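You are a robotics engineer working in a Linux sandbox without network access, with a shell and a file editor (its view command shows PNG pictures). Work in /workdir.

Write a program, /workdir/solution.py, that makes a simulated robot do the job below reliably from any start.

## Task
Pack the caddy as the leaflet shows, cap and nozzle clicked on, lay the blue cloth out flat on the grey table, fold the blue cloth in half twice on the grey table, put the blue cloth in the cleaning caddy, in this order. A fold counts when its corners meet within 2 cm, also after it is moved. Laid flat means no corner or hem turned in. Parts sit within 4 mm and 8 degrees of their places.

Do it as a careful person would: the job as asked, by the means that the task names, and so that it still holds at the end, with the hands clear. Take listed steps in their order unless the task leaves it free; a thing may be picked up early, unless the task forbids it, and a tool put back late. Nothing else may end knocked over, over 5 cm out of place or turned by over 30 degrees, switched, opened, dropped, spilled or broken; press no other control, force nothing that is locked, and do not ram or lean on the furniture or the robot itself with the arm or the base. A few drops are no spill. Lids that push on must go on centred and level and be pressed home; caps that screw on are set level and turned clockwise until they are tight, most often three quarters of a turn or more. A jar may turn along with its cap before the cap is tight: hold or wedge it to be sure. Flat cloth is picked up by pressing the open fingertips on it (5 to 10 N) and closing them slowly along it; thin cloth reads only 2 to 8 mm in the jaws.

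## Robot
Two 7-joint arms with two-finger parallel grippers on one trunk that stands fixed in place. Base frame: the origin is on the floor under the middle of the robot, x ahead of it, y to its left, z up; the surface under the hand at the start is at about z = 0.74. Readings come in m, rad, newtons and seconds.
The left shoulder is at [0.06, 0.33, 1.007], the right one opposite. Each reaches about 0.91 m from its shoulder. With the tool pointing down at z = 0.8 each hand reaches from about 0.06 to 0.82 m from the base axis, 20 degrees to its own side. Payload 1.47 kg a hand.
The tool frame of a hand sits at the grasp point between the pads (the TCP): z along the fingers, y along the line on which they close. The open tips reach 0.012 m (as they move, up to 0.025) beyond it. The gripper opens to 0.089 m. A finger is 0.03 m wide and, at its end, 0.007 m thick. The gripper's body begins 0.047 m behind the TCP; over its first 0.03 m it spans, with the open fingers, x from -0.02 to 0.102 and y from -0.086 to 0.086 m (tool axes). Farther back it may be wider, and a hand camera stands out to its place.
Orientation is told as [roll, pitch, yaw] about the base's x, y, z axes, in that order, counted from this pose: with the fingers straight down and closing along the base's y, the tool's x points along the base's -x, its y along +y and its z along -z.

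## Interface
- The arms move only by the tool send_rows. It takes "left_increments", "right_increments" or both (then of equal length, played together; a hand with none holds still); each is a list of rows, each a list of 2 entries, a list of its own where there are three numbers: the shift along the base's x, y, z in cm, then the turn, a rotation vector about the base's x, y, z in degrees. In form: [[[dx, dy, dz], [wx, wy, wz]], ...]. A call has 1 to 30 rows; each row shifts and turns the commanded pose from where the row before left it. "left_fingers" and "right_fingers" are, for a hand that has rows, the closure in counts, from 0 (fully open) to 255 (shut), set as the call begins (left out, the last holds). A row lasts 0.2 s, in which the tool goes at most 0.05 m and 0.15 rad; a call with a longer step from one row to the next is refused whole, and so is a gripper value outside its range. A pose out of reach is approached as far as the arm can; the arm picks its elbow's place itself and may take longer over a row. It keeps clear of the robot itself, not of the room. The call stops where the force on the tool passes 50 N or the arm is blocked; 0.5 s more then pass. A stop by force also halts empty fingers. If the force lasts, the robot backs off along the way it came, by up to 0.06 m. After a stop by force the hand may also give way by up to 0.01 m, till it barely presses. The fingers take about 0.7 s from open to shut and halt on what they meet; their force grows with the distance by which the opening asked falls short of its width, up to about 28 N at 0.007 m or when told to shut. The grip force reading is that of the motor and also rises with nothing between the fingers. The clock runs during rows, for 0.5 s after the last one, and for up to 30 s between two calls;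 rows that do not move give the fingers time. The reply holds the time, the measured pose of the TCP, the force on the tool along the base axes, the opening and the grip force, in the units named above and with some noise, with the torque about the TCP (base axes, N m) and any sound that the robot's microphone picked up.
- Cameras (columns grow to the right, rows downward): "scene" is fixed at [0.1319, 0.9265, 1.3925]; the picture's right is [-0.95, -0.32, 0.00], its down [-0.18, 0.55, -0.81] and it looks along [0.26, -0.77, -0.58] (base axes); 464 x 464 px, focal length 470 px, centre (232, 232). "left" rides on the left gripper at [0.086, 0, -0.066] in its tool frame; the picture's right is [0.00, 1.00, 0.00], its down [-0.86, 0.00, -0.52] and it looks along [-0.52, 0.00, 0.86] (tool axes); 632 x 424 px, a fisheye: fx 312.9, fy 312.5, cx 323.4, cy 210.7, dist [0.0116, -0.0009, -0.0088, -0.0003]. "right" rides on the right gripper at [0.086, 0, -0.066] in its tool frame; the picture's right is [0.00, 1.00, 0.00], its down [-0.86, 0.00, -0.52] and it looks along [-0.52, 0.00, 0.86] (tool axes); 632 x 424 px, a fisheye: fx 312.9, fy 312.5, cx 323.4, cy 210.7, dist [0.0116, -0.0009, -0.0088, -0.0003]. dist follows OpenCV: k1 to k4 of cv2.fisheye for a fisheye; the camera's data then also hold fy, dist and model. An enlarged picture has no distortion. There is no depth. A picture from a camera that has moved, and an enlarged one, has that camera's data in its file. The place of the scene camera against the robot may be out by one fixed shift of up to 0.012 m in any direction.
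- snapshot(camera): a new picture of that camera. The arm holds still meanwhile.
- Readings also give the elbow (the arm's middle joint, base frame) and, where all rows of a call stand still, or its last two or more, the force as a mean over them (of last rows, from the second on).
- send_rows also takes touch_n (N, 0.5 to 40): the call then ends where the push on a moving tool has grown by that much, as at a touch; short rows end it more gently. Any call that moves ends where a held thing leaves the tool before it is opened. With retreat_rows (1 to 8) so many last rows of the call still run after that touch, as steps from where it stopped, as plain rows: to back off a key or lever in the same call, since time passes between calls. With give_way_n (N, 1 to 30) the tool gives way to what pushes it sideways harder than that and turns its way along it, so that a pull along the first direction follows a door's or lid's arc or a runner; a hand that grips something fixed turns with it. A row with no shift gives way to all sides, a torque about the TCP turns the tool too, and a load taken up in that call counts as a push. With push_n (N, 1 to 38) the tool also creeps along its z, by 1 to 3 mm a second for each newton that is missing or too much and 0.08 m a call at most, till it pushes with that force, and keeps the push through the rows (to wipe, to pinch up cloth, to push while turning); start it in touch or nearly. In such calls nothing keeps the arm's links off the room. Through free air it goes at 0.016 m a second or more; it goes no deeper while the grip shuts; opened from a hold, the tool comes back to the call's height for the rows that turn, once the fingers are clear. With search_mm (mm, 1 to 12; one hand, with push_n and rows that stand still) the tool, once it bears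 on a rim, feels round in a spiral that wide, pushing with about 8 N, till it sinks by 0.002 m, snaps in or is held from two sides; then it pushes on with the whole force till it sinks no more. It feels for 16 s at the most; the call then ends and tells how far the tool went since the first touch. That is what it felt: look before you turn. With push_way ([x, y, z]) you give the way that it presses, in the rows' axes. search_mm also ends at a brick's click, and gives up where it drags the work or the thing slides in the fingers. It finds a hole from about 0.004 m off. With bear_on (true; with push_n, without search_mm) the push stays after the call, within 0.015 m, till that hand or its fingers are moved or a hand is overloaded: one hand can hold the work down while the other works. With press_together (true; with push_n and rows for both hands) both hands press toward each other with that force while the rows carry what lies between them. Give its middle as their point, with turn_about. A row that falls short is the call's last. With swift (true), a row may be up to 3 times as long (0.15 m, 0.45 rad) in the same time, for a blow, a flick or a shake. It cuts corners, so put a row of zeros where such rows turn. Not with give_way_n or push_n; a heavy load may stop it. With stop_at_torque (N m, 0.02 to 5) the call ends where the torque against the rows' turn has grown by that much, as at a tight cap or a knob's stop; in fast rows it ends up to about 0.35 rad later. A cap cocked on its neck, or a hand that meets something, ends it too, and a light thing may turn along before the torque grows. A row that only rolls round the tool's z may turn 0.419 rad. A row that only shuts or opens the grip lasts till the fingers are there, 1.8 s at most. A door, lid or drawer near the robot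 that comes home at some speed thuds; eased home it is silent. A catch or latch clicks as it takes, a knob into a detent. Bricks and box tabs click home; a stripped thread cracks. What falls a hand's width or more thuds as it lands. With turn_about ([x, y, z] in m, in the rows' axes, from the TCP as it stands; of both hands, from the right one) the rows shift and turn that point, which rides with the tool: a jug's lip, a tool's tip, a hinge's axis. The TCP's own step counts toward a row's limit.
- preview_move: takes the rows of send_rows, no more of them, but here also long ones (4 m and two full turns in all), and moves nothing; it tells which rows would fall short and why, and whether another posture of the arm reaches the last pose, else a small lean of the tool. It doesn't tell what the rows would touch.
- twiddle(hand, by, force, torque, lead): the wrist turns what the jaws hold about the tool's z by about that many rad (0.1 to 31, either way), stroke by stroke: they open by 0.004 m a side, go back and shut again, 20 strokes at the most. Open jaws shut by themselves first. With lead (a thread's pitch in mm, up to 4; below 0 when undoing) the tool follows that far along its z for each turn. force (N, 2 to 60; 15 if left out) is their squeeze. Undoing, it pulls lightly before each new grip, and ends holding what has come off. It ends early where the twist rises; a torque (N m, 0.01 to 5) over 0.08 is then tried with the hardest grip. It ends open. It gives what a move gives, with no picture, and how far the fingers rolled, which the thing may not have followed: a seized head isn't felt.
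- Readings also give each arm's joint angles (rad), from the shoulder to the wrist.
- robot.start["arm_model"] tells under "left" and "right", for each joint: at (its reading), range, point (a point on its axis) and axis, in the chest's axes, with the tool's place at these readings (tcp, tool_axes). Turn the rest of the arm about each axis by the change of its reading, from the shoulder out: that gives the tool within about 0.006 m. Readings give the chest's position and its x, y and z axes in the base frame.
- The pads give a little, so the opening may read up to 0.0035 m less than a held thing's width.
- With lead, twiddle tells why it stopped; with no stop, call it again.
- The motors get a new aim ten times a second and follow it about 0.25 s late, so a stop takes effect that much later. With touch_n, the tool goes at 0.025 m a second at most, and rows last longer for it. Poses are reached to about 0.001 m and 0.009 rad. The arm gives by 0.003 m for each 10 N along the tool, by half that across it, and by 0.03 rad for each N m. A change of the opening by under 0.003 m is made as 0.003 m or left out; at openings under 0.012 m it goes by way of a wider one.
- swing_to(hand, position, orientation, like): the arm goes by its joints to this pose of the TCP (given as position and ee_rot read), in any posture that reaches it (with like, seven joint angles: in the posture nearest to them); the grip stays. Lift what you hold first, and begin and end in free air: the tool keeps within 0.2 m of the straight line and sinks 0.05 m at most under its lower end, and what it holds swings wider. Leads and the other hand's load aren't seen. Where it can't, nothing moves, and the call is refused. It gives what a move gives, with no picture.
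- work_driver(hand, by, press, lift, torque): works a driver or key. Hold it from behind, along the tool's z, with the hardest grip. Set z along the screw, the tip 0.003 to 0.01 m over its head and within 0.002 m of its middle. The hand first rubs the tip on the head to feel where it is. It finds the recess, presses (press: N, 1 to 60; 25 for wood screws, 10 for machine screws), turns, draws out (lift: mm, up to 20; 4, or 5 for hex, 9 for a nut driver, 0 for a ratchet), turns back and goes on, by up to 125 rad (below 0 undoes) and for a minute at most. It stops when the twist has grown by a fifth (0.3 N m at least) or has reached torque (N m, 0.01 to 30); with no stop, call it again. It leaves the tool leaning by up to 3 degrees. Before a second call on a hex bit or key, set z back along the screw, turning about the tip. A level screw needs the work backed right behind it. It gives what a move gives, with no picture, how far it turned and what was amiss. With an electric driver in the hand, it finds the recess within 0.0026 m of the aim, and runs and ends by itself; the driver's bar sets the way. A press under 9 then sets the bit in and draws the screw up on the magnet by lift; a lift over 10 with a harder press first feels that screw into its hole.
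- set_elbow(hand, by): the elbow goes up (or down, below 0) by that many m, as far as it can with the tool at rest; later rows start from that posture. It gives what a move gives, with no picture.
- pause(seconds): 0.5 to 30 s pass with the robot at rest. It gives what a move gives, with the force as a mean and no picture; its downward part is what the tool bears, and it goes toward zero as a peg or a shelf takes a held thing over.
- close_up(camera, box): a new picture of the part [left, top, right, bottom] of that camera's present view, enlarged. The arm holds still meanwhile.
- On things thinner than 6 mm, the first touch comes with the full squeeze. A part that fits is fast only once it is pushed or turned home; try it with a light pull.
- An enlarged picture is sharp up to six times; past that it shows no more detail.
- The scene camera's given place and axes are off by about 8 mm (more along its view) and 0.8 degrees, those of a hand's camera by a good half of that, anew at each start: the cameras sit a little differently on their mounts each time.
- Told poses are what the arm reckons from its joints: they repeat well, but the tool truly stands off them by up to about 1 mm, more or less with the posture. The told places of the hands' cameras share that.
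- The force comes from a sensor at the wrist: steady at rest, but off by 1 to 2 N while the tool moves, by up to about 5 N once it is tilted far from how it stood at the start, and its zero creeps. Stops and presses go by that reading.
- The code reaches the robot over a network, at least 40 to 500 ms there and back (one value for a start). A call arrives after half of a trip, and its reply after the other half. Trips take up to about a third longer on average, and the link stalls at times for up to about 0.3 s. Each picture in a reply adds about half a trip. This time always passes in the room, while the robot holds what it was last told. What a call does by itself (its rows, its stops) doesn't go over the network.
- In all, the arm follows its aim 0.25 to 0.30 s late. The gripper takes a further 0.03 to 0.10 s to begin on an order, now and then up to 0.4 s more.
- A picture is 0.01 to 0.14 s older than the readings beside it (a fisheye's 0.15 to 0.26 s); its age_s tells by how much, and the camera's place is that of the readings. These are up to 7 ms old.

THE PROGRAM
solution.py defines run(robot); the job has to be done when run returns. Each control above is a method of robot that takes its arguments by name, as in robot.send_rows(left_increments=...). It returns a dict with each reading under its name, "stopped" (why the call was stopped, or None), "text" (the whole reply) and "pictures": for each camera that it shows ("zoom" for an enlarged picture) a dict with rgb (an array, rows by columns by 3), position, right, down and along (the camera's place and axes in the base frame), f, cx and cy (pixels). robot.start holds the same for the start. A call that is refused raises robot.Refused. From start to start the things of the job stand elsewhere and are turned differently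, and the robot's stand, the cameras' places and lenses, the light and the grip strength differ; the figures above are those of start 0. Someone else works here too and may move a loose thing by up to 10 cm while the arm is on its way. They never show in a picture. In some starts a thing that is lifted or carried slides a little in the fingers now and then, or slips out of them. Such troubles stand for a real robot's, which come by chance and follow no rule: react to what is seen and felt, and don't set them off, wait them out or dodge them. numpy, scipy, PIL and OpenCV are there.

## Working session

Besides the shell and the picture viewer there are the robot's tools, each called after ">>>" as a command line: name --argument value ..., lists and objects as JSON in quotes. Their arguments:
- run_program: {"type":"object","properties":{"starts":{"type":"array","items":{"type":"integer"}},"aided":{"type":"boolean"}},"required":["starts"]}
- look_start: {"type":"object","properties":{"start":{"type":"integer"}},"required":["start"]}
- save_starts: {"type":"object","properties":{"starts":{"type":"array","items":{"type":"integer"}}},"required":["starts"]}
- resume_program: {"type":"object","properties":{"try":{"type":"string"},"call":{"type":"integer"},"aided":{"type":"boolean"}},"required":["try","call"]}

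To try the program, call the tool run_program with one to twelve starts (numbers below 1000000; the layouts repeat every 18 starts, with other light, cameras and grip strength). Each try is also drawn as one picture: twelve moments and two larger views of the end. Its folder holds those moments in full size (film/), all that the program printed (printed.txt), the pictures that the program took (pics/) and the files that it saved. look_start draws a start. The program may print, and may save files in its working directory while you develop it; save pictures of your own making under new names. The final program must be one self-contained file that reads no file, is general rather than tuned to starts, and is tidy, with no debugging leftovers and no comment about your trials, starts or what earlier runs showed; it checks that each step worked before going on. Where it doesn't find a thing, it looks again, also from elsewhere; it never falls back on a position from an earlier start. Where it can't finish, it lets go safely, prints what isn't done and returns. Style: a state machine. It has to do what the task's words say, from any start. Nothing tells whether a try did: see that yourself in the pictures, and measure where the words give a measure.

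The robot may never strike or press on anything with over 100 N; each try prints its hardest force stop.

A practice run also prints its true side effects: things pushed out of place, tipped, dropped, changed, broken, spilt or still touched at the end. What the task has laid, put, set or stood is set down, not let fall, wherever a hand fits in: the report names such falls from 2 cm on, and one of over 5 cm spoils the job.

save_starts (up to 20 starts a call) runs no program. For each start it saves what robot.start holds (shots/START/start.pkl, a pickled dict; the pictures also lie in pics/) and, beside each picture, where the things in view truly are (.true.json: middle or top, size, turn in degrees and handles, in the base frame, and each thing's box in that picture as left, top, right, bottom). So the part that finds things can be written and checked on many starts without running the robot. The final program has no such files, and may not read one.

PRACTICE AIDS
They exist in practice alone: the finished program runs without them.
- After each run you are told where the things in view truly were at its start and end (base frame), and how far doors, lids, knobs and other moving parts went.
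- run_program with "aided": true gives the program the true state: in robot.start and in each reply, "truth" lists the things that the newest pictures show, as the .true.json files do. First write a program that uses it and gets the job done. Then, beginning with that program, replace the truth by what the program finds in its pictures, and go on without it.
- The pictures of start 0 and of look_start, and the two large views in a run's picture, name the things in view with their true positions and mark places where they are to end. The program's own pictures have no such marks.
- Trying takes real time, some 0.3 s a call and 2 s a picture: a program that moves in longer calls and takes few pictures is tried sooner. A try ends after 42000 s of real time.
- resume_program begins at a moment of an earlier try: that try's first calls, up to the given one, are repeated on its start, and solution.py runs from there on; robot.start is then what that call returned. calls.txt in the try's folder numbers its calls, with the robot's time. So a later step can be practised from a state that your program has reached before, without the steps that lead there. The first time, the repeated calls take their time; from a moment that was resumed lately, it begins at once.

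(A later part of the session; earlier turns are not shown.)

```bash
cd /workdir && sed -n 108,146p runs/059_start131/log.txt | cut -c1-260; awk '/AFTER_PACKING/{f=1} f' runs/059_start140/log.txt | grep -v "slab\|holds\|STOP" | cut -c1-240 | head -130
```

```text
      parts nozzle s0.57 [0.2068 0.3047 0.7459] t100.0 ERR[ 1.8 -2.3 -0.1] T100
#100 t=223.7 real=307 REACH_FOR_PART nozzle | l [ 0.3002 -0.0003  1.0588] gap 88.8
      plan left g-45/13 2.72: az255 ln55 c1.95 o23 > az60 ln-44 c0.16 o34 FINAL
      see nozzle s0.81 [0.2053 0.3073 0.7459] t100.0 ERR[ 0.3  0.3 -0.1] T100
      plan left g-45/13 2.50: az250 ln55 c1.96 o23 > az60 ln-44 c0.16 o34 FINAL
#102 t=231.4 real=315 GRASP_PART nozzle | l [0.2205 0.3576 0.8076] gap 88.8
#105 t=237.7 real=320 CARRY_PART nozzle | l [0.2063 0.3083 0.7684] gap 14.7
      seat True caddy s0.91 base blower s1.00 [ 0.4447 -0.2061  0.7907] t0.3 ERR[-0.3 -1.1 -1.3] T0
#109 t=248.5 real=340 AIM_PART nozzle | l [ 0.4789 -0.1468  0.925 ] gap 14.7
      held nominal nozzle s1.00 [ 0.4678 -0.1662  0.9275] t0.4 ERR[-0.2  0.8  0.5] T1 | fit nozzle s0.22 [ 0.4677 -0.1662  0.9277] t0.4 ERR[-0.3  0.8  0.7] T1 d_tool [-0.2 -0.  -0.1] dang 0.0
#110 t=248.5 real=341 SEAT_PART nozzle | l [ 0.4789 -0.1468  0.925 ] gap 14.7
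   #112 send_rows STOP stopped in row 3 (left hand): the force on the tool changed by as much as was asked; the commanded pose now li
      down 12.3 F [ 0.1 -0.2  0.3]
      press 37 {} z 0.8505 F [-6.3  3.  29.2] gap 14.7 False [0.44, -0.219, 0.853]
      press 2 {} z 0.8511 F [-2.1 -1.6  9.9] gap 14.7 False [0.44, -0.218, 0.854]
   #115 send_rows TEXT the left tool went since the first touch: [-0.0042, 0.0022, 0.001]
      press 36 {'search_mm': 5} z 0.8522 F [ 2.5 -1.8  8.4] gap 14.7 False [0.435, -0.215, 0.855]
      press 37 {} z 0.8481 F [ 0.6  2.  34.5] gap 14.7 False [0.44, -0.218, 0.851]
      press 2 {} z 0.8487 F [ 2.6 -3.4 12.3] gap 14.7 False [0.436, -0.217, 0.852]
   #119 send_rows TEXT heard: thud
#119 t=279.7 real=421 CHECK_SEAT nozzle | l [ 0.4695 -0.1457  0.8926] gap 34.8
#121 t=281.1 real=423 NOTE_PACKED nozzle | l [ 0.4696 -0.1457  0.8924] gap 88.8
#121 t=281.1 real=423 PRESS_HOME nozzle | l [ 0.4696 -0.1457  0.8924] gap 88.8
#129 t=301.9 real=443 FIND_BASE nozzle | l [0.2497 0.6398 1.0189] gap 88.8
      slab tan True [ 0.4183 -0.3462  0.769 ] 24 0.92
#131 t=304.3 real=448 FIND_PART nozzle | l [0.2497 0.6398 1.0189] gap 88.8
      slab tan True [ 0.4186 -0.3457  0.769 ] 24 0.80
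      parts nozzle s0.62 [ 0.4571 -0.145   0.7459] t100.0 ERR[ 3.1  0.  -0.1] T100
#133 t=307.4 real=453 REACH_FOR_PART nozzle | l [0.2496 0.6399 1.0189] gap 88.8
      plan NO PLAN
      see nozzle s1.00 [ 0.4533 -0.145   0.746 ] t100.0 ERR[-0.7 -0.  -0. ] T100
      plan NO PLAN
#135 t=312.1 real=460 MAKE_ROOM nozzle | l [0.2497 0.6398 1.0189] gap 88.8
#135 t=312.1 real=460 FIND_PART nozzle | l [0.2497 0.6398 1.0189] gap 88.8
      slab tan True [ 0.4185 -0.3457  0.769 ] 24 0.82
      parts nozzle s0.71 [ 0.4569 -0.1449  0.7459] t100.0 ERR[ 2.9  0.1 -0.1] T100
#137 t=316.1 real=466 REACH_FOR_PART nozzle | l [0.2497 0.6398 1.0189] gap 88.8
GIVEUP dev limit {'reach the spray': 1, 'pick up the spray': 1, 'carry the spray': 1, 'seat the spray': 1, 'find the brush': 1, 'reach the brush': 1, 'pick up the brush': 1, 'carry the brush': 1, 'seat the brush': 1, 'find the blower': 1, 'reach the blower': 1
#137 t=316 real=466 AFTER_PACKING gaps 88.8 88.8 apart 842 open 0.26 top 65 C [[491, 197, 1], [421, 100, 1], [368, -42, 1], [555, 110, 2]]
#155 t=340 real=495 AFTER_PACKING gaps 88.9 88.9 apart 935 open 0.29 top 63 C [[431, 231, 1], [339, 173, 1], [301, 43, 1], [519, 174, 4]]
#155 t=340 real=495 FIND_CORNERS gaps 88.9 88.9 apart 935 open 0.29 top 63 C [[431, 231, 1], [339, 173, 1], [301, 43, 1], [519, 174, 4]]
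      choose take_hem [('l', 'C3[-1  2] s0.58', ''), ('r', 'C2[ 0 -2] s0.67', '')] out 0 [460  90] #160 top 0.65/1 C3 C2; 0.43/1 C3 --; 0.41/1 C3 --;
#160 t=344 real=510 TAKE_HEM gaps 88.9 88.9 apart 299 open 0.29 top 63 C [[431, 231, 1], [339, 173, 1], [301, 43, 1], [519, 174, 4]]
      pinch left C3[-2  0] s0.26 #162
      pinch right C2[ 1 -1] s0.06 #163
      pinch right C2[1 0] s0.06 #169
#172 t=368 real=602 HANG_CLOTH gaps 2.3 1.9 apart 218 open 0.30 top 56 C [[432, 232, 1], [339, 175, 1], [322, 28, 14], [522, 162, 1]]
#174 t=375 real=653 DRAW_OUT gaps 2.3 1.9 apart 328 open 0.07 top 368 C [[238, 303, 37], [201, -39, 16], [226, -81, 367], [237, 261, 345]]
#176 t=381 real=685 CHECK_FLAT gaps 50.2 50.9 apart 324 open 0.98 top 8 C [[290, 296, 1], [274, -56, 1], [623, -86, 6], [642, 261, 1]]
      quad len [350 350 345 350] dents [6 3 2 2] tips [8 3 5 6] ['C3[-3  5]', 'C0[-1 -3]', 'C1[-1  0]', 'C2[-6  3]'] #179
#179 t=384 real=690 FIRST_FOLD gaps 88.9 88.9 apart 401 open 0.98 top 8 C [[290, 296, 1], [274, -56, 1], [623, -86, 6], [642, 261, 1]]
      strip [0.4399 0.0745 0.74  ] turn 78
      pinch left C0[1 1] s0.34 #181
      pinch right C1[1 0] s0.42 #182
#186 t=405 real=774 LAY_HALF gaps 2.7 2.3 apart 316 open 0.11 top 373 C [[235, -37, 358], [579, -113, 356], [583, -79, 36], [240, -66, 38]]
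      square C3[-5 -4] s-0.47 blunt 2 96 C [[277, 142, 82], [619, 69, 81], [610, -39, 1], [272, 33, 16]] #189
      square C2[ 0 -1] s-0.32 blunt 3 96 C [[277, 142, 82], [619, 69, 81], [610, -39, 1], [272, 33, 16]] #190
#190 t=411 real=815 CLOSE_FIRST_FOLD gaps 2.7 2.3 apart 312 open 0.52 top 96 C [[277, 142, 82], [619, 69, 81], [610, -39, 1], [272, 33, 16]]
#192 t=415 real=836 CHECK_FIRST_FOLD gaps 49.8 50.2 apart 315 open 0.51 top 9 MISS 8 4 [ 6 -2 -6] [ 2 -2 -3]
      quad len [177 351 175 359] dents [1 1 0 2] tips [4 4 2 4] ['--', 'C0[3 0]', 'C1[0 2]', '--'] #195
#195 t=421 real=844 SECOND_FOLD gaps 88.9 88.9 apart 389 open 0.51 top 9 MISS 8 4 [ 6 -2 -6] [ 2 -2 -3]
#202 t=436 real=906 CLOSE_SECOND_FOLD gaps 4.9 4.2 apart 123 open 0.46 top 22 MISS 9 6 [ 6 -3 -6] [ 1  3 -6]
      square C3[-1  2] s-0.81 blunt 1 91 MISS 9 6 [ 6 -3 -6] [ 1  3 -6] #204
#207 t=444 real=975 CHECK_SECOND_FOLD gaps 29.6 29.6 apart 248 open 0.26 top 22 SPREAD xy 28 3d 28 [[-5, 4, 1], [-12, -2, 13], [16, -3, 18], [1, 1, 0]] at [255  35 741]
      quad len [179 181 180 179] dents [ 0 15  1  1] tips [ 3 16  3  2] ['--', '--', 'C1[-4  1]', '--'] #210
#210 t=450 real=983 FIND_CORNERS gaps 88.9 88.9 apart 413 open 0.26 top 22 SPREAD xy 28 3d 28 [[-5, 4, 1], [-12, -2, 13], [16, -3, 18], [1, 1, 0]] at [255  35 741]
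      choose take_hem [('l', '-- s0.66', ''), ('r', 'C1[-3  2] s0.72', '')] out 0 [460  95] #215 top 0.63/1 -- C1; 0.51/1 -- C1; 0.51/1 -- C1;
#215 t=454 real=1004 TAKE_HEM gaps 88.9 88.9 apart 299 open 0.26 top 22 SPREAD xy 28 3d 28 [[-5, 4, 1], [-12, -2, 13], [16, -3, 18], [1, 1, 0]] at [255  35 741]
      pinch right C1[-6  1] s0.27 #217
      square None  46 SPREAD xy 22 3d 50 [[-5, -8, 5], [-7, 11, 45], [11, 8, 34], [1, -10, 0]] at [234  44 741] #223
      pinch left None #223
#225 t=479 real=1097 FIND_CORNERS gaps 39.9 50.5 apart 276 open 0.29 top 23 SPREAD xy 35 3d 38 [[7, 6, 0], [-22, 0, 15], [2, -8, 12], [13, 3, 0]] at [222  30 741]
      choose take_hem [('l', '-- s0.16', ''), ('r', '-- s0.57', 'P')] out 0 [460  95] #230 top 0.43/1 -- --; 0.43/1 -- --; 0.43/1 -- --;
#230 t=484 real=1123 TAKE_HEM gaps 88.5 88.9 apart 300 open 0.29 top 23 SPREAD xy 35 3d 38 [[7, 6, 0], [-22, 0, 15], [2, -8, 12], [13, 3, 0]] at [222  30 741]
      pinch left -- s-0.34 #232
      pinch right None #238
#240 t=512 real=1199 FIND_CORNERS gaps 50.2 40.3 apart 215 open 0.29 top 20 SPREAD xy 38 3d 40 [[11, 5, 0], [-20, -7, 12], [-7, -1, 12], [17, 3, 0]] at [205  55 741]
      choose take_hem [('r', 'C1[-6  2] s0.42', ''), ('l', '-- s0.88', 'P')] out 0 [460  95] #245 top 0.50/1 -- --; 0.49/1 -- --; 0.48/1 -- --;
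#245 t=518 real=1221 TAKE_HEM gaps 88.9 88.9 apart 300 open 0.29 top 20 SPREAD xy 38 3d 40 [[11, 5, 0], [-20, -7, 12], [-7, -1, 12], [17, 3, 0]] at [205  55 741]
      pinch right C1[-7  0] s-0.16 #247
      pinch left None #253
#255 t=543 real=1287 FIND_CORNERS gaps 39.5 50.5 apart 244 open 0.28 top 22 SPREAD xy 42 3d 47 [[10, 10, 10], [-21, -6, 23], [-7, -11, 18], [19, 7, 0]] at [158  43 733]
      choose take_hem [('r', 'C1[-9  1] s0.36', ''), ('l', '-- s0.70', 'P')] out 0 [460  95] #260 top 0.44/1 -- --; 0.44/1 -- --; 0.44/1 -- --;
#260 t=547 real=1346 TAKE_HEM gaps 88.9 88.5 apart 300 open 0.28 top 22 SPREAD xy 42 3d 47 [[10, 10, 10], [-21, -6, 23], [-7, -11, 18], [19, 7, 0]] at [158  43 733]
      pinch right C1[-8  0] s-0.07 #262
   #264 send_rows TEXT right hand out of reach, approached as far as the arm can: row 1 (row 1: the arm would meet the robot's body; short by 0.003 m and 0.0 rad)
      pinch left -- s0.07 #268
#271 t=573 real=1437 HANG_CLOTH gaps 4.9 2.3 apart 198 open 0.24 top 50 SPREAD xy 75 3d 93 [[27, -5, 10], [-39, 6, 55], [-25, 3, 51], [36, -6, 0]] at [142  53 735]
#273 t=579 real=1489 DRAW_OUT gaps 4.9 2.3 apart 236 open 0.23 top 372 MISS 48 14 [32 37 -1] [-1 14 -4]
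#275 t=585 real=1537 CHECK_FLAT gaps 50.5 50.5 apart 234 open 0.31 top 57 MISS 65 21 [61 24  0] [-8 19 -4]
      quad None #280
#280 t=591 real=1547 FIND_CORNERS gaps 88.9 88.5 apart 421 open 0.31 top 57 MISS 65 21 [61 24  0] [-8 19 -4]
      choose take_hem [('l', '-- s-0.44', ''), ('r', '-- s0.68', 'P')] out 0 [460  95] #285 top 0.25/1 -- --; 0.25/1 -- --; 0.25/1 -- --;
#285 t=595 real=1568 TAKE_HEM gaps 88.9 88.5 apart 299 open 0.31 top 57 MISS 65 21 [61 24  0] [-8 19 -4]
GIVEUP dev limit
```

```bash
cd /workdir && cat src/f_cloth.py
```

```text
# ---------------------------------------------------------------- the cloth

CLOTH_SIDE, CLOTH_LEVEL, INSET = 0.35, TABLE + 0.002, 0.018


@dataclass
class Pinch:
    """A place on a hem: the hem's direction from there to the other hand's place, its outward normal, and how much it
    looks like a hem that lies flat. The hand's camera points to the other hand at a corner, elsewhere away from it."""
    point: np.ndarray
    along: np.ndarray
    out: np.ndarray
    score: float
    at_corner: bool

    def pose(self, gap=0.04, outside=0.005):
        """Fingers astride the hem, the outer one on the table, and a little way in from a corner."""
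        p = self.point + INSET * self.at_corner * self.along - (gap / 2 - outside) * self.out
        return at_height(p, LOW), tool_axes(azimuth_of(self.along if self.at_corner else -self.along))


@dataclass
class Corner:
    """A corner of the cloth's outline: the two edges that leave it, clockwise and counter-clockwise round the cloth,
    and how much it looks like a corner of the hem that lies flat."""
    point: np.ndarray
    edges: np.ndarray
    score: float = 1.0

    @property
    def outward(self):
        return -unit(self.edges.sum(0))

    def pinch(self, direction):
        """The place beside the corner on that one of its edges which runs most nearly that way."""
        along = self.edges[(self.edges @ direction).argmax()]
        out = np.cross(along, UP) * np.sign(np.cross(along, UP) @ self.outward)
        return Pinch(self.point, along, out, self.score, True)


def fit_line(points):
    """A point on the best line through the points, and its direction from the first to the last."""
    middle = points.mean(0)
    along = np.linalg.svd(points - middle, full_matrices=False)[2][0]
    return middle, along if along @ (points[-1] - points[0]) > 0 else -along


def meeting_point(first, second):
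    (a, along_a), (b, along_b) = first, second
    return a + along_a * np.cross(b - a, along_b)[2] / (np.cross(along_a, along_b)[2] or 1e-9)


class Outline:
    """The cloth's outline in a picture, laid on the table: counter-clockwise, a point to the millimetre."""

    def __init__(self, view, level=CLOTH_LEVEL):
        self.view = view
        blue = cv2.morphologyEx(np.uint8(view.coloured("blue") & ~view.fingers), cv2.MORPH_OPEN, np.ones((3, 3)))
        contours = cv2.findContours(blue, cv2.RETR_EXTERNAL, cv2.CHAIN_APPROX_NONE)[0]
        pixels = max(contours, key=cv2.contourArea, default=np.zeros((1, 1, 2), int))[:, 0]
        unseen = cv2.dilate(np.uint8(np.pad(view.fingers, 1, constant_values=True)), np.ones((9, 9)))[1:-1, 1:-1]
        points = np.c_[view.on_level(gaussian_filter1d(np.float64(pixels), 1.5, axis=0, mode="wrap"), level),
                       unseen[pixels[:, 1], pixels[:, 0]]]
        area = cv2.contourArea(np.float32(points[:, :2]), oriented=True)
        points = np.r_[points, points[:1]][::1 if area > 0 else -1]
        walked = np.r_[0, np.cumsum(np.minimum(np.linalg.norm(np.diff(points[:, :2], axis=0), axis=1), 0.01))]
        millimetres = np.arange(0, walked[-1] + 1e-9, 0.001)
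        points = np.column_stack([np.interp(millimetres, walked, column) for column in points.T])
        self.points, self.seen, self.area = points[:, :3], points[:, 3] < 0.5, abs(area)

    def stretch(self, start, first, last):
        """The points from so many millimetres along the outline to so many, either way."""
        steps = (start + np.arange(first, last, np.sign(last - first))) % len(self.points)
        return self.points[steps][self.seen[steps]]

    def unevenness(self, points):
        """How much the cloth's shade varies over those points; creases and ridges make it vary."""
        shade = self.view.sample(self.view.rgb[..., 2], points)
        shade = shade[shade > 0]
        return shade.std() / shade.mean() if len(shade) else 1.0

    def hem_at(self, index, spin):
        """The place at that point for a hand that comes along the outline counter-clockwise (1) or clockwise (-1)."""
        points = self.stretch(index, -25 * spin, 40 * spin)
        if len(points) < 45:
            return None
        middle, ahead = fit_line(points)
        out = spin * np.cross(ahead, UP)
        point = middle + (self.points[index % len(self.points)] - middle) @ ahead * ahead
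        offsets = np.array(list(product(np.linspace(-0.02, 0.02, 6), np.linspace(-0.04, -0.004, 6))))
        score = 1 - np.abs((points - middle) @ out).max() / 0.005 - 4 * self.unevenness(point + offsets @ [ahead, out])
        return Pinch(point, -ahead, out, score, False)

    def corner_at(self, index, near=4, far=22):
        sides = [self.stretch(index, way * near, way * far) for way in (-1, 1)]
        if min(len(side) for side in sides) < 0.4 * (far - near):
            return None
        lines = [fit_line(side) for side in sides]
        point, edges = meeting_point(*lines), np.array([along for _, along in lines])
        runs = []
        for way, along in zip((-1, 1), edges):
            away = self.stretch(index, way * near, way * 120) - point
            astray = np.abs(np.cross(away, along)[:, 2]) > 0.0012 + 0.08 * (away @ along)
            runs.append(away[np.r_[astray, True].argmax() - 1] @ along * ~astray[0])
        blunt = np.linalg.norm(self.points[index] - point) - 2 * self.view.grain(point)
        shares = np.array(list(product(np.linspace(0.004, 0.03, 6), repeat=2)))
        uneven = self.unevenness(point + shares[shares.sum(1) < 0.045] @ edges)
        score = (1 - abs(angle(*edges) - np.pi / 2) / 0.6 - max(blunt, 0) / 0.004 - 4 * uneven
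                 - np.clip(1 - np.array(runs) / 0.045, 0, 1).sum())
        return Corner(point, edges, score)

    @cached_property
    def corners(self):
        """The places where the outline turns by about a right angle, the best first."""
        before, after = (unit(way * (np.roll(self.points, -9 * way, 0) - self.points)) for way in (-1, 1))
        turning = np.arctan2(np.cross(before, after)[:, 2], (before * after).sum(1)) * self.seen
        peaks = np.flatnonzero((turning > 0.75) & (turning == maximum_filter1d(turning, 21, mode="wrap")))
        found = [self.corner_at(index) for index in peaks]
        return sorted((corner for corner in found if corner and corner.score > -2), key=lambda corner: -corner.score)

    def index_of(self, point):
        return int(np.linalg.norm(self.points - point, axis=1).argmin())

    def hollow(self, start, length):
        """How deep the deepest bay is in a stretch of the outline; a free hem has none."""
        points = np.float32(self.stretch(start, 0, length)[::5, :2])
        hull = cv2.convexHull(points)
        return max((cv2.pointPolygonTest(hull, (float(x), float(y)), True) for x, y in points), default=1.0)

    def corner_near(self, point, outward, within):
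        """The best corner near that point which faces about that way."""
        near = [corner for corner in self.corners
                if np.linalg.norm((corner.point - point)[:2]) < within and angle(corner.outward, outward) < 0.7]
        return max(near, key=lambda corner: corner.score - 25 * np.linalg.norm((corner.point - point)[:2]),
                   default=None)

    def pinch_near(self, expected, within):
        """The same kind of place to pinch as the expected one, near it and turned about the same way."""
        if expected.at_corner:
            corner = (self.corner_near(expected.point, expected.out - expected.along, within)
                      or self.square_corner(Corner(expected.point, np.array([expected.along, -expected.out])), 0.015))
            return corner and corner.pinch(expected.along)
        seen = self.hem_at(self.index_of(expected.point), int(np.sign(np.cross(expected.along, expected.out)[2])))
        fits = seen and np.linalg.norm(seen.point - expected.point) < within and angle(seen.out, expected.out) < 0.5
        return seen if fits else None

    def square_corner(self, expected, within):
        """Where two straight sides would meet near the expected corner, whether or not its tip is curled."""
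        near = np.linalg.norm(self.points - expected.point, axis=1) < within + 0.03
        tip = int(np.where(near, self.points @ expected.outward, -9).argmax())
        corner = self.corner_at(tip, 20, 60) if near.any() else None
        fits = corner and np.linalg.norm(corner.point - expected.point) < within and abs(np.dot(*corner.edges)) < 0.3
        return corner if fits else None

    def distance_to(self, point):
        return np.linalg.norm(self.points - point, axis=1).min()

    @cached_property
    def quad(self):
        """The outline taken as four straight sides, if it is all in view."""
        if self.area < 0.01 or self.seen.mean() < 0.9:
            return None
        box = cv2.boxPoints(cv2.minAreaRect(np.float32(self.points[:, :2])))
        ends = np.sort([(self.points[:, :2] @ way).argmax() for way in box - box.mean(0)])
        lengths = (np.roll(ends, -1) - ends) % len(self.points)
        sides = [self.stretch(end, 3, max(length - 3, 4)) for end, length in zip(ends, lengths)]
        if min(len(side) for side in sides) < 60:
            return None
        lines = [fit_line(side[len(side) // 8:-len(side) // 8]) for side in sides]
        points = np.array([meeting_point(lines[i - 1], lines[i]) for i in range(4)])
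        dents = [np.cross(along, side - middle)[:, 2].max() for side, (middle, along) in zip(sides, lines)]
        return Quad(points, self.points[ends], np.array(dents))


@dataclass
class Quad:
    """Four sides, counter-clockwise: where they meet, the outline's tips there, and how far each is dented."""
    points: np.ndarray
    tips: np.ndarray
    dents: np.ndarray

    @property
    def centre(self):
        return self.points.mean(0)

    @property
    def lengths(self):
        return np.linalg.norm(np.roll(self.points, -1, 0) - self.points, axis=1)

    def corner(self, direction):
        """The corner that lies most nearly that way from the middle."""
        i = int((unit(self.points - self.centre) @ direction).argmax())
        return Corner(self.points[i], unit(self.points[[i - 1, (i + 1) % 4]] - self.points[i]))

    def normal(self, direction):
        """The outward normal of the side that faces most nearly that way."""
        normals = unit(np.cross(np.roll(self.points, -1, 0) - self.points, UP))
        return normals[(normals @ direction).argmax()]

    def pinches(self, out):
        """The hands' places at the two ends of the side with that normal."""
        line = np.cross(out, UP)
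        return {hand: self.corner(out + side * line).pinch(-side * line) for hand, side in SIDE.items()}

    def skew(self, out):
        """How far the side with that normal is shifted against the opposite one, towards the left hand's end."""
        left, right = (pinch.point for pinch in self.pinches(out).values())
        far_right, far_left = (pinch.point for pinch in self.pinches(-out).values())
        return (left + right - far_left - far_right) @ unit(far_left - far_right) / 2

    def measures(self, long, short, within):
        """Whether the sides are straight and of those lengths."""
        expected = np.array([long, short] * 2)
        off = min(np.abs(self.lengths - sides).max() for sides in (expected, expected[::-1]))
        return off < within and self.dents.max() < 0.6 * within

    def is_flat(self, within):
        """A hem that is turned in shortens two sides; a corner that is turned in leaves a dent."""
        full_sized = self.lengths.min() > CLOTH_SIDE - within and self.lengths.max() < CLOTH_SIDE + 0.02
        return full_sized and self.dents.max() < within


# ---------------------------------------------------------------- how to handle the cloth

HANG, LOW = 1.12, TABLE + 0.0275
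LAYING = [(-0.2335, HANG), (-0.2335, 1.1), (-0.18, 1.076), (-0.135, 1.058), (-0.1, 1.038), (0.0915, 0.82),
          (0.1315, 0.804)]
BRUSHING = [(0.1, HANG + 0.005), (0.1, 1.096), (0.07, 1.078), (0.0, 1.066), (-0.1, 1.05), (-0.16, 1.04), (-0.2, 1.09)]
HALVING = [(0.065, HANG + 0.005), (0.062, 1.096), (0.035, 1.078), (-0.04, 1.066), (-0.075, 1.052), (-0.11, 1.03),
           (-0.2, 0.915), (-0.16, 0.885), (-0.12, 0.845)]
TAKE_FROM_SIDE, TAKE_APART, OVERHANG = 0.014, 0.127, 0.019
STOWING = [(-0.141, 1.15), (-0.141, 1.04), (-0.141, 0.99), (-0.111, 0.965), (-0.061, 0.93), (0.055, 0.818),
           (0.083, 0.794)]


@dataclass
class Hem:
    """A hem stretched between the hands: a point that its middle passes over, the direction to the left hand,
    its outward normal, half the distance between the hands, and the hand, if any, that holds it short of a corner."""
    middle: np.ndarray
    line: np.ndarray
    out: np.ndarray
    half: float = 0.157
    short_hand: str = None

    def poses(self, along, z):
        """Both hands' poses at that distance outward and that height; they lean forward where the reach is long."""
        poses = {}
        for hand, side in SIDE.items():
            p = at_height(self.middle + side * self.half * self.line + along * self.out, z)
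            reaching = np.clip(2.5 * (np.hypot(p[0], p[1] - 0.33 * side) - 0.6) + z - HANG, 0, 0.4)
            camera = side * self.line * (1 if hand == self.short_hand else -1)
            poses[hand] = p, turn([0, -reaching, 0]) @ tool_axes(azimuth_of(camera))
        return poses

    def routes(self, stations):
        return {hand: [self.poses(*station)[hand] for station in stations] for hand in HANDS}

    def border(self, first, last):
        """Points over the ground that the cloth covers between two stations."""
        points = box_points((first, last), (-self.half - 0.018, self.half + 0.018), (0, 0), 0.02)
        return self.middle + points @ [self.out, self.line, UP]


def hands_apart(poses):
    """The least distance between the two hands while they pinch."""
    left, right = (p + hand_shape(0.0, 0.05)[1] @ R.T for p, R in poses.values())
    return np.linalg.norm(left[:, None] - right, axis=-1).min()


def holding_poses(pinches):
    """The hands' poses once both have pinched; and the hand, if the places are so close that one is needed,
    that goes first and draws its corner back to make room."""
    poses, first = {hand: pinches[hand].pose() for hand in HANDS}, "right" if pinches["right"].at_corner else "left"
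    if hands_apart(poses) > 0.04:
        return poses, None
    p, R = poses[first]
    return poses | {first: (p - 0.04 * pinches[first].along + 0.03 * UP, R)}, first


def wheeling(starts, ends):
    """Routes that take both hands from one pair of poses to another, wheeling round the point between them."""
    middles = [(poses["left"][0] + poses["right"][0]) / 2 for poses in (starts, ends)]
    spans = [(poses["left"][0] - poses["right"][0]) / 2 for poses in (starts, ends)]
    swing = (azimuth_of(spans[1]) - azimuth_of(spans[0]) + np.pi) % (2 * np.pi) - np.pi
    routes = {hand: [] for hand in HANDS}
    for share, (hand, side) in product(np.linspace(0, 1, 7)[1:], SIDE.items()):
        half = np.interp(share, (0, 1), np.linalg.norm(spans, axis=1)) * heading(azimuth_of(spans[0]) + share * swing)
        R = turn(share * rotvec(ends[hand][1] @ starts[hand][1].T)) @ starts[hand][1]
        routes[hand].append((middles[0] + share * (middles[1] - middles[0]) + side * half, R))
    return routes


def hoisting(poses, hem):
    """Routes from the table up to where the cloth hangs before it is laid out."""
    lifted = {hand: (p + 0.05 * UP, R) for hand, (p, R) in poses.items()}
    return {hand: [lifted[hand]] + route for hand, route in wheeling(lifted, hem.poses(*LAYING[0])).items()}


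def peeling(poses, centre, strip):
    """Routes that peel the flat cloth off the table by a hem, and bring it to where it hangs before the first fold."""
    span = poses["left"][0] - poses["right"][0]
    line, half = unit(at_height(span, 0)), np.linalg.norm(span) / 2
    lifted = Hem(centre, line, np.cross(UP, line), half)
    to_middle_line = -centre[1] * lifted.out[1]
    rising = lifted.routes([(0.07, 1.0), (max(to_middle_line, 0.04), HANG + 0.01)])
    hanging = replace(strip, half=half).poses(*HALVING[0])
    turning = wheeling({hand: route[-1] for hand, route in rising.items()}, hanging)
    return {hand: [(p + 0.03 * UP, R)] + rising[hand] + turning[hand] for hand, (p, R) in poses.items()}


def by_tip(tip, R, gap, side):
    """The tool's place when the end of the pad on that side is at the tip."""
    return tip - tip_length(gap) * R[:, 2] - gap / 2 * R[:, 1] * np.sign(R[:, 1] @ side)


def side_by_side(corner, end, open_side):
    """For each hand, its place on the end of a strip and its camera's direction, away from the other hand."""
    first = "left" if open_side[1] > 0 else "right"
    return {first: (corner - TAKE_FROM_SIDE * open_side, open_side),
            other(first): (corner - (TAKE_FROM_SIDE + TAKE_APART) * open_side, -open_side)}


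def under_edge(x, y, z, lean=30, gap=0.08):
    """The right hand's pose, leaning over the table's edge by so many degrees, with its lower pad's end there."""
    R = turn([0, -np.radians(lean), 0]) @ tool_axes(-np.pi / 2)
    return by_tip(np.array([x, y, z]), R, gap, -heading(0)), R


class ClothPlanner:
    """Chooses where on the table the cloth is handled, and from which side."""

    def __init__(self, body, room):
        self.arms, self.room = body.arms, room
        heights = room.heights(with_cloth=False)
        self.obstacles = Obstacles(heights)
        bare = np.uint8((heights < TABLE + 0.004) & (GRID[..., 0] < FAR_EDGE - 0.05))
        inside, outside = (cv2.distanceTransform(mask, cv2.DIST_L2, 5) for mask in (bare, 1 - bare))
        self.free = CELL * (inside - outside)

    def has_room(self, p, R, gap):
        """For each pose, whether the hand keeps clear of what stands on the table."""
        fingers, rest = hand_shape(0.0, gap)
        return ((self.obstacles.clearance(p + 0.004 * UP, R, fingers, 0.0025) > 0)
                & (self.obstacles.clearance(p, R, rest, 0.008) > 0))

    def free_run(self, p, R, shifts):
        """How many of those shifts, from the first on, a hand that is open to pinch can make."""
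        return int(np.r_[self.has_room(p + shifts, np.array([R] * len(shifts)), 0.04), False].argmin())

    def ease(self, options, gap=0.05, apart=0.0):
        """For each option, a route for each hand in it: the joints' slack, less where a hand comes too near something
        or the arms too near each other; below zero it can't be done."""
        eases, spines = [], []
        for hand in options[0]:
            p, R = (np.array(column) for column in zip(*(pose for option in options for pose in option[hand])))
            q = self.arms[hand].postures(p, R)
            slack = np.minimum(self.arms[hand].slack(q), 0.3)
            ease = np.where(self.has_room(p, R, gap), slack, -0.5).reshape(len(options), -1)
            wraps = (np.abs(np.diff(q[:, 6].reshape(ease.shape), axis=1)) > np.pi).any(1)
            eases.append(np.where(wraps, -0.5, ease.min(1)))
            spines.append(self.arms[hand].spine(q))
        if len(spines) == 2:
            distances = np.linalg.norm(spines[0][:, :, None] - spines[1][:, None], axis=-1)
            eases.append(8 * (distances.reshape(len(options), -1).min(1) - apart))
        return np.min(eases, axis=0)

    def room_for(self, points):
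        return float(look_up(self.free, points).min())

    def flat_place(self, way):
        """Where to lay the cloth, away from the robot (1) or towards it (-1), and how much room it has there."""
        hems = [Hem(np.array([x, y, TABLE]), heading(yaw + np.pi / 2), way * heading(yaw)) for x, y, yaw in
                product(np.arange(0.43, 0.545, 0.01), np.arange(-0.13, 0.17, 0.005), np.radians(range(-24, 25, 6)))]
        rooms = np.array([self.room_for(hem.border(-0.19, 0.18)) for hem in hems])
        merits = np.minimum(rooms, 0.035) - [0.08 * abs(hem.middle[0] - 0.46) + 0.03 * abs(hem.middle[1])
                                             + 0.015 * abs(hem.line[0]) for hem in hems]
        best = np.argsort(-merits)[:60]
        eases = self.ease([hems[i].routes(LAYING[::2] + [(0.185, 0.804)]) for i in best])
        i = best[np.argmax(merits[best] + 0.04 * eases - (eases < 0.03))]
        return hems[i], rooms[i]

    def strip_place(self):
        """Where the open side of the once folded cloth is to lie, so that the hands can then work side by side on it
        and push it to where the right hand can reach under the table's edge."""
        hems = []
        turns = np.radians(range(66, 85, 3))
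        for x, y, turned in product(np.arange(0.41, 0.48, 0.015), np.arange(-0.09, 0.15, 0.015), turns):
            out = -heading(turned)
            hems.append(Hem(np.array([x, y, TABLE]) + CLOTH_SIDE / 4 * out, heading(turned + np.pi / 2), out))
        exits = np.array([hem.middle + (NEAR_EDGE - hem.middle[0]) / hem.line[0] * hem.line for hem in hems])
        rooms = np.array([self.room_for(np.r_[hem.border(-0.2, 0.05), np.linspace(point, point - 0.19 * hem.out, 10)])
                          for hem, point in zip(hems, exits)])
        merits = 8 * np.minimum(rooms, 0.03) - 5 * np.maximum(-0.04 - exits[:, 1], 0)
        best = np.argsort(-merits, kind="stable")[:max((merits > 0.12).sum(), 30)]
        hems = [hems[i] for i in best]
        halving = self.ease([hem.routes(HALVING[:1] + HALVING[4::2] + [(0.01, 0.81)]) for hem in hems], apart=0.15)
        quartering = self.ease([{hand: [(at_height(place + along * hem.line, z), tool_axes(azimuth_of(camera)))
                                        for along, z in ((-0.18, LOW), (0, 0.89), (0.19, LOW + 0.01))]
                                 for hand, (place, camera) in side_by_side(hem.middle, hem.line, hem.out).items()}
                                for hem in hems])
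        return hems[np.argmax(np.minimum(halving, quartering) + merits[best])]

    def side_to_lift(self, quad, strip):
        """The normal of the hem for the first fold. A cloth is never quite square: the hem should be one whose skew
        leaves the lower layer standing out at the strip's far end, where the second fold takes both layers."""
        near, right, left = (quad.normal(heading(azimuth)) for azimuth in (np.pi, -np.pi / 2, np.pi / 2))
        if quad.skew(near) > -0.002:
            return near
        options = []
        for out in (right, left):
            poses = {hand: pinch.pose() for hand, pinch in quad.pinches(out).items()}
            options.append({hand: [poses[hand]] + route for hand, route in peeling(poses, quad.centre, strip).items()})
        return (near, right, left)[np.argmax([0.02, *np.minimum(self.ease(options, 0.04, 0.11), 0.09)])]

    def stowing(self):
        """The right hand's poses that draw the cloth, hanging by its open corner, along a diagonal of the caddy's tray,
        and the way that it goes. The cloth lands the same way up as it lay, or its layers would slide apart."""
        caddy, options = self.room.slabs[CADDY], []
        tray = caddy.place(CADDY.pockets[0].mean(0))
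        for tilt, across in product(np.radians([33, 22, 10]), (1, -1)):
            way = unit(caddy.place([across, -1, 0]) - caddy.centre)
            start, aside = tray - (0.044 - 0.066 * tilt) * np.cross(UP, way), 0.027 * unit(tray - caddy.centre)
            R = tool_axes(azimuth_of(way) + np.pi / 2, tilt)
            route = [(at_height(start + along * way + aside * (along < 0), z), R) for along, z in STOWING]
            options.append((route, way))
        eases = self.ease([{"right": route} for route, _ in options], 0.03)
        return options[int(np.argmax(np.minimum(eases, 0.15)))]
```

```bash
cd /workdir && cat t/vs.py; ls runs/059_start138/pics | tail -40 | tr '\n' ' '; echo; cat t/sf.py
```

```text
exec(open('/workdir/t/ld.py').read())
# vs.py cols size run:n,n ...
cols,size=int(sys.argv[1]),int(sys.argv[2]); ims=[]
for a in sys.argv[3:]:
    run,ns=a.split(':'); V=views(run); keys=sorted(V)
    for n in ns.split(','):
        n=int(n); n=keys[n] if n<0 else n
        if n not in V: print('no',n,keys); continue
        v,T=V[n]; im=plain(v,size); k=size/max(v.size)
        for i,c in enumerate(T.get('blue cloth',{}).get('own_corners',[])):
            q=v.pixels(c)*k; cv2.circle(im,(int(q[0]),int(q[1])),2,(0,0,255),-1); cv2.putText(im,str(i),(int(q[0])+3,int(q[1])-3),0,.4,(0,255,255))
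        ims.append(label(im,run[4:].replace('start','')+':%d'%n))
tile(ims,cols)
213_zoom.json 213_zoom.png 214_zoom.json 214_zoom.png 226_zoom.json 226_zoom.png 227_right.json 227_right.png 230_zoom.json 230_zoom.png 231_zoom.json 231_zoom.png 238_zoom.json 238_zoom.png 239_zoom.json 239_zoom.png 244_zoom.json 244_zoom.png 245_right.json 245_right.png 247_zoom.json 247_zoom.png 254_zoom.json 254_zoom.png 260_zoom.json 260_zoom.png 261_right.json 261_right.png 264_zoom.json 264_zoom.png 267_zoom.json 267_zoom.png 269_zoom.json 269_zoom.png 278_zoom.json 278_zoom.png 283_right.json 283_right.png 290_zoom.json 290_zoom.png 
import re,glob,sys
for f in sorted(glob.glob('runs/04[5-9]*/log.txt')+glob.glob('runs/05*/log.txt')+glob.glob('runs/06*/log.txt')):
    if len(sys.argv)>1 and not re.search(sys.argv[1],f): continue
    s=open(f).read()
    a=re.findall(r'CHECK_FIRST_FOLD.*MISS \d+ \d+ (.*)',s); b=re.findall(r'CLOSE_SECOND_FOLD gaps ([\d.]+ [\d.]+).*?top (\d+) (?:MISS \d+ \d+ )?(.*)',s); c=re.findall(r'CHECK_SECOND_FOLD.*SPREAD (xy \d+ 3d \d+ \[\[.*\]\])',s); d=re.findall(r'FINISH.*SPREAD (xy \d+ 3d \d+)',s)
    n=len(re.findall(r' HANG_CLOTH',s))
    if a and b: print(f[5:-8].replace('_start','_').ljust(7),n,re.sub(r'\s+',' ',a[-1]).ljust(24),'|',b[-1][0],b[-1][1],re.sub(r'\s+',' ',b[-1][2].split('] [')[-1])[:14].ljust(14),'|',(c[0].replace(', ',' ') if c else '').ljust(62),d[-1] if d else '')
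```

```bash
cd /workdir && python3 t/sf.py | cut -c1-170; python3 t/vs.py 4 400 runs/059_start138:189,199,200,205,214,220,226,228 && cp v/a.png v/b.png;  python3 t/vs.py 4 400 runs/059_start140:179,189,190,195,197,204,210,217
```

```text
045_36  1 [7 4 0] [ 8 -8 -2]       | 8.1 6.0 23  3 4 -4]       | xy 12 3d 13 [[-7 -5 1] [2 4 6] [4 2 7] [2 0 0]]                xy 16 3d 19
045_38  1 [8 4 0] [ 5 -5 -2]       | 7.6 6.5 20 -1 -6 -5]      | xy 10 3d 15 [[-6 -5 2] [-1 5 13] [3 1 14] [4 -1 0]]            xy 10 3d 16
045_39  1 [4 2 0] [ 1 -6 -2]       | 7.6 7.1 21 -1 -6 -5]      | xy 7 3d 13 [[-4 -2 3] [0 3 13] [3 -3 13] [1 1 0]]              xy 9 3d 17
045_40  2 [5 9 2] [-10 -14 0]      | 7.1 4.8 34  -4 -13 33]    | xy 23 3d 31 [[-5 -6 0] [0 3 2] [-7 -6 5] [13 8 23]]            xy 16 3d 20
045_42  1 [6 3 0] [ 6 -7 -2]       | 7.7 7.7 19 -1 -6 -3]      | xy 8 3d 14 [[-3 -3 1] [-2 4 13] [0 0 13] [4 1 0]]              xy 3 3d 11
045_47  1 [9 3 0] [ 9 -3 -2]       | 8.6 2.0 19  3 -4 -16]     | xy 14 3d 14 [[-5 -8 1] [1 6 3] [0 5 5] [4 -2 0]]               xy 16 3d 19
045_48  2 [ 5 -4 0] [ 3 -5 -2]     | 7.2 6.5 22 -2 -3 -5]      | xy 10 3d 16 [[0 -3 2] [-3 3 9] [-3 3 12] [6 -3 0]]             xy 8 3d 19
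045_50  1 [ 4 -3 -9] [ 6 -3 -2]    | 8.0 4.8 35  -3 -6 -33]    | xy 14 3d 22 [[-4 -4 2] [1 7 10] [3 4 20] [1 -7 0]]             xy 14 3d 20
045_51  1 [6 4 0] [ 0 -3 -2]       | 8.4 7.2 22 -2 -5 -5]      | xy 13 3d 18 [[-2 -7 1] [-2 6 9] [-1 6 14] [4 -3 0]]            xy 14 3d 17
045_52  1 [ 2 1 -1] [ 4 -7 -2]     | 6.4 6.0 21 -1 -4 -5]      | xy 7 3d 15 [[-3 -3 3] [1 4 13] [4 0 15] [-2 -2 0]]             xy 7 3d 14
045_53  1 [ 4 2 -3] [ 5 -8 -2]     | 7.1 6.4 21 -2 -8 -6]      | xy 10 3d 16 [[-1 -4 1] [-1 6 13] [0 0 13] [3 -3 0]]            xy 12 3d 16
047_54  1 [9 3 0] [ 9 -5 -2]       | 7.2 6.8 31  -2 -6 -30]    | xy 13 3d 19 [[-1 -3 1] [-5 4 5] [-3 -3 16] [8 2 0]]            
047_55  1 [ 7 0 -1] [ 3 -4 -2]     | 7.6 6.5 21 -2 -6 -7]      | xy 12 3d 15 [[-5 5 2] [0 -2 9] [2 -6 11] [3 4 0]]              xy 17 3d 19
047_58  1 [ 8 1 -1] [ 4 -4 -2]     | 7.6 8.4 21  -2 -2 -14]    | xy 16 3d 22 [[-6 5 2] [-3 -3 7] [6 -6 18] [3 6 0]]             xy 14 3d 20
047_59  1 [ 7 2 -1] [ 2 -4 -2]     | 7.6 7.6 20  0 -3 -6]      | xy 13 3d 17 [[-3 4 1] [-3 -4 12] [2 -7 11] [4 6 0]]            xy 13 3d 14
047_61  1 [ 4 1 -1] [ 3 -7 -2]     | 7.2 8.7 21  -3 -5 -13]    | xy 11 3d 15 [[-4 3 2] [-1 0 10] [4 -6 12] [1 4 0]]             xy 13 3d 14
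047_63  1 [ 3 1 -1] [ 5 -5 -2]     | 7.0 5.2 32  -2 -8 -30]    | xy 8 3d 16 [[0 -3 2] [-1 5 6] [-1 1 15] [3 -3 0]]              xy 8 3d 17
047_64  1 [6 0 0] [ 3 -4 -2]       | 7.0 9.6 22  -3 -6 -16]    | xy 12 3d 14 [[-3 4 2] [-3 -3 6] [2 -7 8] [4 5 0]]              xy 10 3d 16
047_67  1 [ 0 1 -2] [ 3 -4 -2]     | 6.5 7.7 21 -1 -3 -6]      | xy 14 3d 19 [[-4 3 3] [2 -2 14] [5 -6 13] [-4 5 0]]            xy 15 3d 15
047_68  1 [ 3 -1 -1] [ 7 -2 -2]    | 8.1 13.3 23  -2 -1 -22]    | xy 26 3d 31 [[-8 1 2] [-5 -1 6] [18 -1 20] [-4 0 0]]           xy 19 3d 21
047_69  1 [5 5 0] [ 1 -2 -2]       | 8.0 6.7 22  0 -1 -6]      | xy 10 3d 18 [[-5 1 1] [-1 -3 10] [5 -3 15] [0 6 0]]            xy 16 3d 18
048_72  1 [7 3 0] [ 8 -17 -3]      | 7.0 1.5 21  3 -7 -17]     | xy 14 3d 14 [[-4 -7 2] [1 5 4] [2 6 5] [2 -3 0]]               xy 14 3d 15
048_73  1 [6 2 0] [ 3 -4 -2]       | 6.7 6.7 20 -1 -4 -5]      | xy 7 3d 13 [[-3 -1 2] [-2 2 12] [1 -1 11] [4 1 0]]             xy 7 3d 11
048_74  1 [3 7 0] [ 2 -7 -2]       | 9.7 5.9 22 -1 -7 -5]      | xy 10 3d 18 [[-4 -4 1] [-2 4 16] [6 -4 16] [-1 3 0]]           xy 10 3d 17
048_75  4 [0 7 1] [ -8 -14 0]      | 12.2 10.9 20  -4 -17 -1]    |                                                                
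048_77  1 [10 1 -1] [ 4 -6 -2]     | 7.6 8.0 20  -2 -4 -15]    | xy 10 3d 14 [[-4 1 1] [-2 0 8] [1 -4 12] [6 2 0]]              xy 13 3d 14
048_78  2 [5 2 2] [-18 -23 0]      | 5.2 10.7 23 -10 -25 3]     | xy 42 3d 46 [[-6 1 0] [-3 4 2] [-4 -22 3] [12 18 23]]          
048_80  1 [ 5 1 -1] [ 5 0 -2]      | 7.9 6.3 21  0 -2 -5]      | xy 6 3d 13 [[-3 0 1] [-1 0 12] [2 -1 13] [3 2 0]]              xy 13 3d 15
048_82  1 [ 5 1 -3] [ 4 -5 -2]     | 6.9 7.6 21 -1 -4 -5]      | xy 7 3d 11 [[-2 2 3] [-3 1 9] [1 -5 10] [3 2 0]]               xy 9 3d 14
048_84  1 [ 6 -1 -1] [ 3 -6 -2]    | 7.0 7.4 21 -1 -5 -5]      | xy 6 3d 12 [[-3 1 2] [-2 2 11] [2 -3 12] [3 1 0]]              xy 8 3d 15
048_86  1 [ 7 -3 -5] [ 7 -1 -1]    | 7.0 4.5 33  -1 -4 -32]    | xy 8 3d 17 [[-6 1 2] [3 1 11] [1 0 17] [3 -2 0]]               xy 11 3d 17
048_88  1 [ 3 1 -1] [ 3 -4 -2]     | 9.6 7.8 22 -1 -4 -6]      | xy 7 3d 14 [[-3 1 2] [-1 1 11] [3 -3 13] [0 2 0]]              xy 9 3d 14
048_89  1 [-1 17 3] [ 7 -3 -2]     | 7.3 8.3 21  -2 -5 -17]    | xy 21 3d 22 [[2 -5 0] [-2 -4 3] [1 -6 9] [-1 15 0]]            xy 13 3d 19
049_21  2 [ 4 2 -1] [ 1 -1 -2]     | 7.3 7.3 20 -1 -2 -5]      | xy 8 3d 13 [[-2 1 1] [-3 -1 12] [2 -4 11] [3 4 0]]             xy 11 3d 15
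049_22  2 [ 2 2 -1] [3 1 0]        | 7.5 11.7 21 -1 0 -2]       | xy 7 3d 12 [[-2 1 2] [-4 0 11] [4 -2 11] [2 2 0]]              xy 8 3d 13
049_25  2 [ 6 0 -1] [ 7 -4 -2]     | 7.7 12.7 20  -2 -3 -18]    | xy 9 3d 13 [[-4 1 2] [-3 1 5] [5 -3 11] [2 2 0]]               xy 4 3d 13
049_29  2 [2 2 1] [-7 5 0]         | 12.9 5.3 31 -7 5 0]        | xy 24 3d 28 [[2 1 25] [0 -1 0] [-10 -9 1] [7 8 17]]            xy 18 3d 26
049_31  2 [12 2 -8] [ 5 0 -1]      | 8.0 7.2 20  0 1 -4]       | xy 13 3d 19 [[1 0 3] [-6 0 14] [-3 1 15] [7 -2 0]]             xy 9 3d 15
049_33  2 [ 4 -3 -1] [-1 -8 -2]    | 8.0 6.7 21  0 -1 -5]      | xy 7 3d 15 [[-1 0 1] [-3 2 14] [1 0 14] [4 -1 0]]              xy 5 3d 15
049_39  2 [13 -2 -1] [ 1 -5 -2]    | 6.9 7.1 21 -1 -5 -6]      | xy 13 3d 22 [[-4 2 8] [-4 1 18] [0 -4 19] [9 0 0]]             xy 13 3d 16
049_43  2 [2 7 1] [ 0 -9 -2]       | 6.5 8.4 25  -2 -4 -15]    | xy 8 3d 13 [[0 -4 0] [-2 1 7] [3 0 12] [0 4 0]]                xy 5 3d 11
049_49  2 [ 2 2 -1] [11 0 -1]      | 7.3 7.3 22  0 3 -1]       | xy 7 3d 18 [[-2 -3 3] [0 -1 18] [3 2 17] [0 0 0]]              xy 8 3d 16
049_56  2 [ 3 -2 -1] [ 0 -10 -3]   | 7.6 6.1 21 -1 -4 -6]      | xy 6 3d 15 [[1 -2 1] [-2 1 11] [-2 1 14] [4 -1 0]]             xy 13 3d 16
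049_65  2 [ 4 2 -1] [ 5 -6 -2]     | 7.0 11.8 21  -3 -4 -14]    | xy 8 3d 15 [[-4 -1 2] [-1 2 6] [4 -2 15] [0 1 0]]              xy 8 3d 16
055_101 1 [ 8 3 -1] [ 6 -4 -2]     | 8.5 7.9 22  -2 -3 -14]    | xy 11 3d 20 [[-4 3 1] [-4 -2 10] [3 -5 17] [5 6 0]]            xy 20 3d 23
055_112 2 [-12 2 0] [-7 4 1]       | 8.1 5.6 33 -7 3 1]        | xy 13 3d 20 [[5 -5 15] [2 1 0] [-5 4 0] [-1 2 12]]             xy 10 3d 12
055_113 1 [11 -1 -1] [ 5 -3 -2]    | 8.0 8.4 21 -1 -4 -5]      | xy 10 3d 14 [[-4 1 1] [-4 1 10] [0 -3 11] [7 1 0]]             xy 12 3d 14
055_114 1 [6 3 0] [ 7 -6 -2]       | 7.7 13.6 21  -3 -5 -17]    | xy 8 3d 14 [[-3 -4 1] [-2 2 6] [0 3 13] [4 -1 0]]              xy 9 3d 18
055_115 1 [ 7 2 -3] [ 2 -3 -2]     | 7.6 8.0 21 -1 -1 -5]      | xy 7 3d 13 [[-4 1 2] [-2 0 12] [2 -3 11] [3 3 0]]              xy 14 3d 17
055_116 2 [ 4 0 -1] [-1 -1 -1]     | 7.9 6.4 21 -1 -1 -4]      | xy 5 3d 11 [[-1 2 2] [-1 -2 9] [0 -3 10] [3 2 0]]              xy 15 3d 19
055_117 1 [ 3 0 -2] [ 6 -6 -2]     | 7.2 10.3 22  -3 -6 -15]    | xy 7 3d 13 [[1 -2 2] [-1 2 5] [-3 2 11] [3 -3 0]]              xy 5 3d 14
055_118 2 [ 5 -2 -1] [ 6 -4 -2]    | 7.7 13.2 23  -3 -2 -19]    | xy 16 3d 20 [[-1 -5 1] [-8 5 4] [3 4 19] [6 -4 0]]             xy 17 3d 18
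055_119 1 [8 3 0] [ 9 -5 -2]       | 7.1 6.0 35  -2 -9 -33]    | xy 13 3d 18 [[-2 0 1] [-6 4 5] [0 -6 14] [7 3 0]]              xy 4 3d 6
055_120 2 [ 3 -3 -1] [ 3 -3 -2]    | 8.6 8.2 21  0 -1 -6]      | xy 14 3d 17 [[2 -4 2] [-3 2 7] [-5 6 10] [6 -4 0]]             xy 9 3d 16
055_121 1 [-5 12 -1] [ 6 -3 -2]    | 6.6 7.4 22  0 -4 -5]      | xy 12 3d 17 [[-1 -2 1] [0 -1 10] [3 -5 12] [-3 6 0]]           xy 10 3d 14
055_122 5 [0 1 2] [1 0 2]          | 6.1 3.8 35  1 -1 33]      | xy 28 3d 29 [[-4 -4 0] [-5 -2 1] [-9 7 7] [18 -2 15]]          
059_123 2 [ 3 -1 -1] [ 2 -2 -2]    | 7.5 6.1 21  0 1 -5]       | xy 6 3d 16 [[0 -1 2] [-3 -1 12] [0 1 16] [3 2 0]]              xy 9 3d 13
059_131 1 [-1 15 3] [ 3 -6 -2]     | 8.1 7.5 21  0 -5 -5]      | xy 19 3d 21 [[-2 -1 0] [1 -5 9] [3 -6 9] [-1 13 0]]            xy 14 3d 17
059_135 1 [ 5 -2 -1] [ 8 -6 -2]    | 8.4 6.8 32  -1 -7 -30]    | xy 14 3d 21 [[1 -3 1] [-4 5 7] [-2 3 18] [7 -4 0]]             xy 10 3d 14
059_137 1 [8 5 0] [ 6 -4 -2]       | 7.7 13.3 23  -3 -5 -19]    | xy 10 3d 14 [[-4 -2 1] [-4 0 4] [3 -3 13] [5 4 0]]             xy 10 3d 17
059_138 3 [ 5 0 -1] [ 1 -2 -2]     | 5.8 7.2 22  1 5 -5]       | xy 24 3d 25 [[2 -6 2] [1 -3 6] [-7 15 7] [6 -6 0]]             
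059_140 2 [ 6 -2 -6] [ 2 -2 -3]    | 4.9 4.2 22  1 3 -6]       | xy 28 3d 28 [[-5 4 1] [-12 -2 13] [16 -3 18] [1 1 0]]          
059_142 1 [ 2 1 -1] [ 4 -7 -2]     | 9.1 6.5 22 -2 -7 -6]      | xy 5 3d 14 [[-1 -2 2] [-1 4 10] [0 0 14] [1 -1 0]]             xy 4 3d 13
059_143 1 [ 5 1 -1] [ 1 -7 -2]     | 6.7 8.5 22 -1 -8 -6]      | xy 8 3d 14 [[-2 1 2] [-3 3 13] [2 -4 12] [3 1 0]]              xy 7 3d 12
059_144 1 [8 3 0] [10 -7 -2]       | 7.3 3.9 32  -2 -8 -30]    | xy 12 3d 19 [[-1 -6 1] [-1 4 5] [-5 3 15] [7 -2 0]]            xy 10 3d 18Traceback (most recent call last):
  File "/workdir/t/vs.py", line 5, in <module>
    run,ns=a.split(':'); V=views(run); keys=sorted(V)
                           ~~~~~^^^^^
  File "<string>", line 57, in views
FileNotFoundError: [Errno 2] No such file or directory: '/workdir/runs/runs/059_start138/views.pkl'
Traceback (most recent call last):
  File "/workdir/t/vs.py", line 5, in <module>
    run,ns=a.split(':'); V=views(run); keys=sorted(V)
                           ~~~~~^^^^^
  File "<string>", line 57, in views
FileNotFoundError: [Errno 2] No such file or directory: '/workdir/runs/runs/059_start140/views.pkl'
```

```bash
cd /workdir && python3 t/vs.py 4 400 059_start138:189,199,200,205,214,220,226,228 && cp v/a.png v/b.png;  python3 t/vs.py 4 400 059_start140:179,189,190,195,197,204,210,217
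```

```text
(no output)
```

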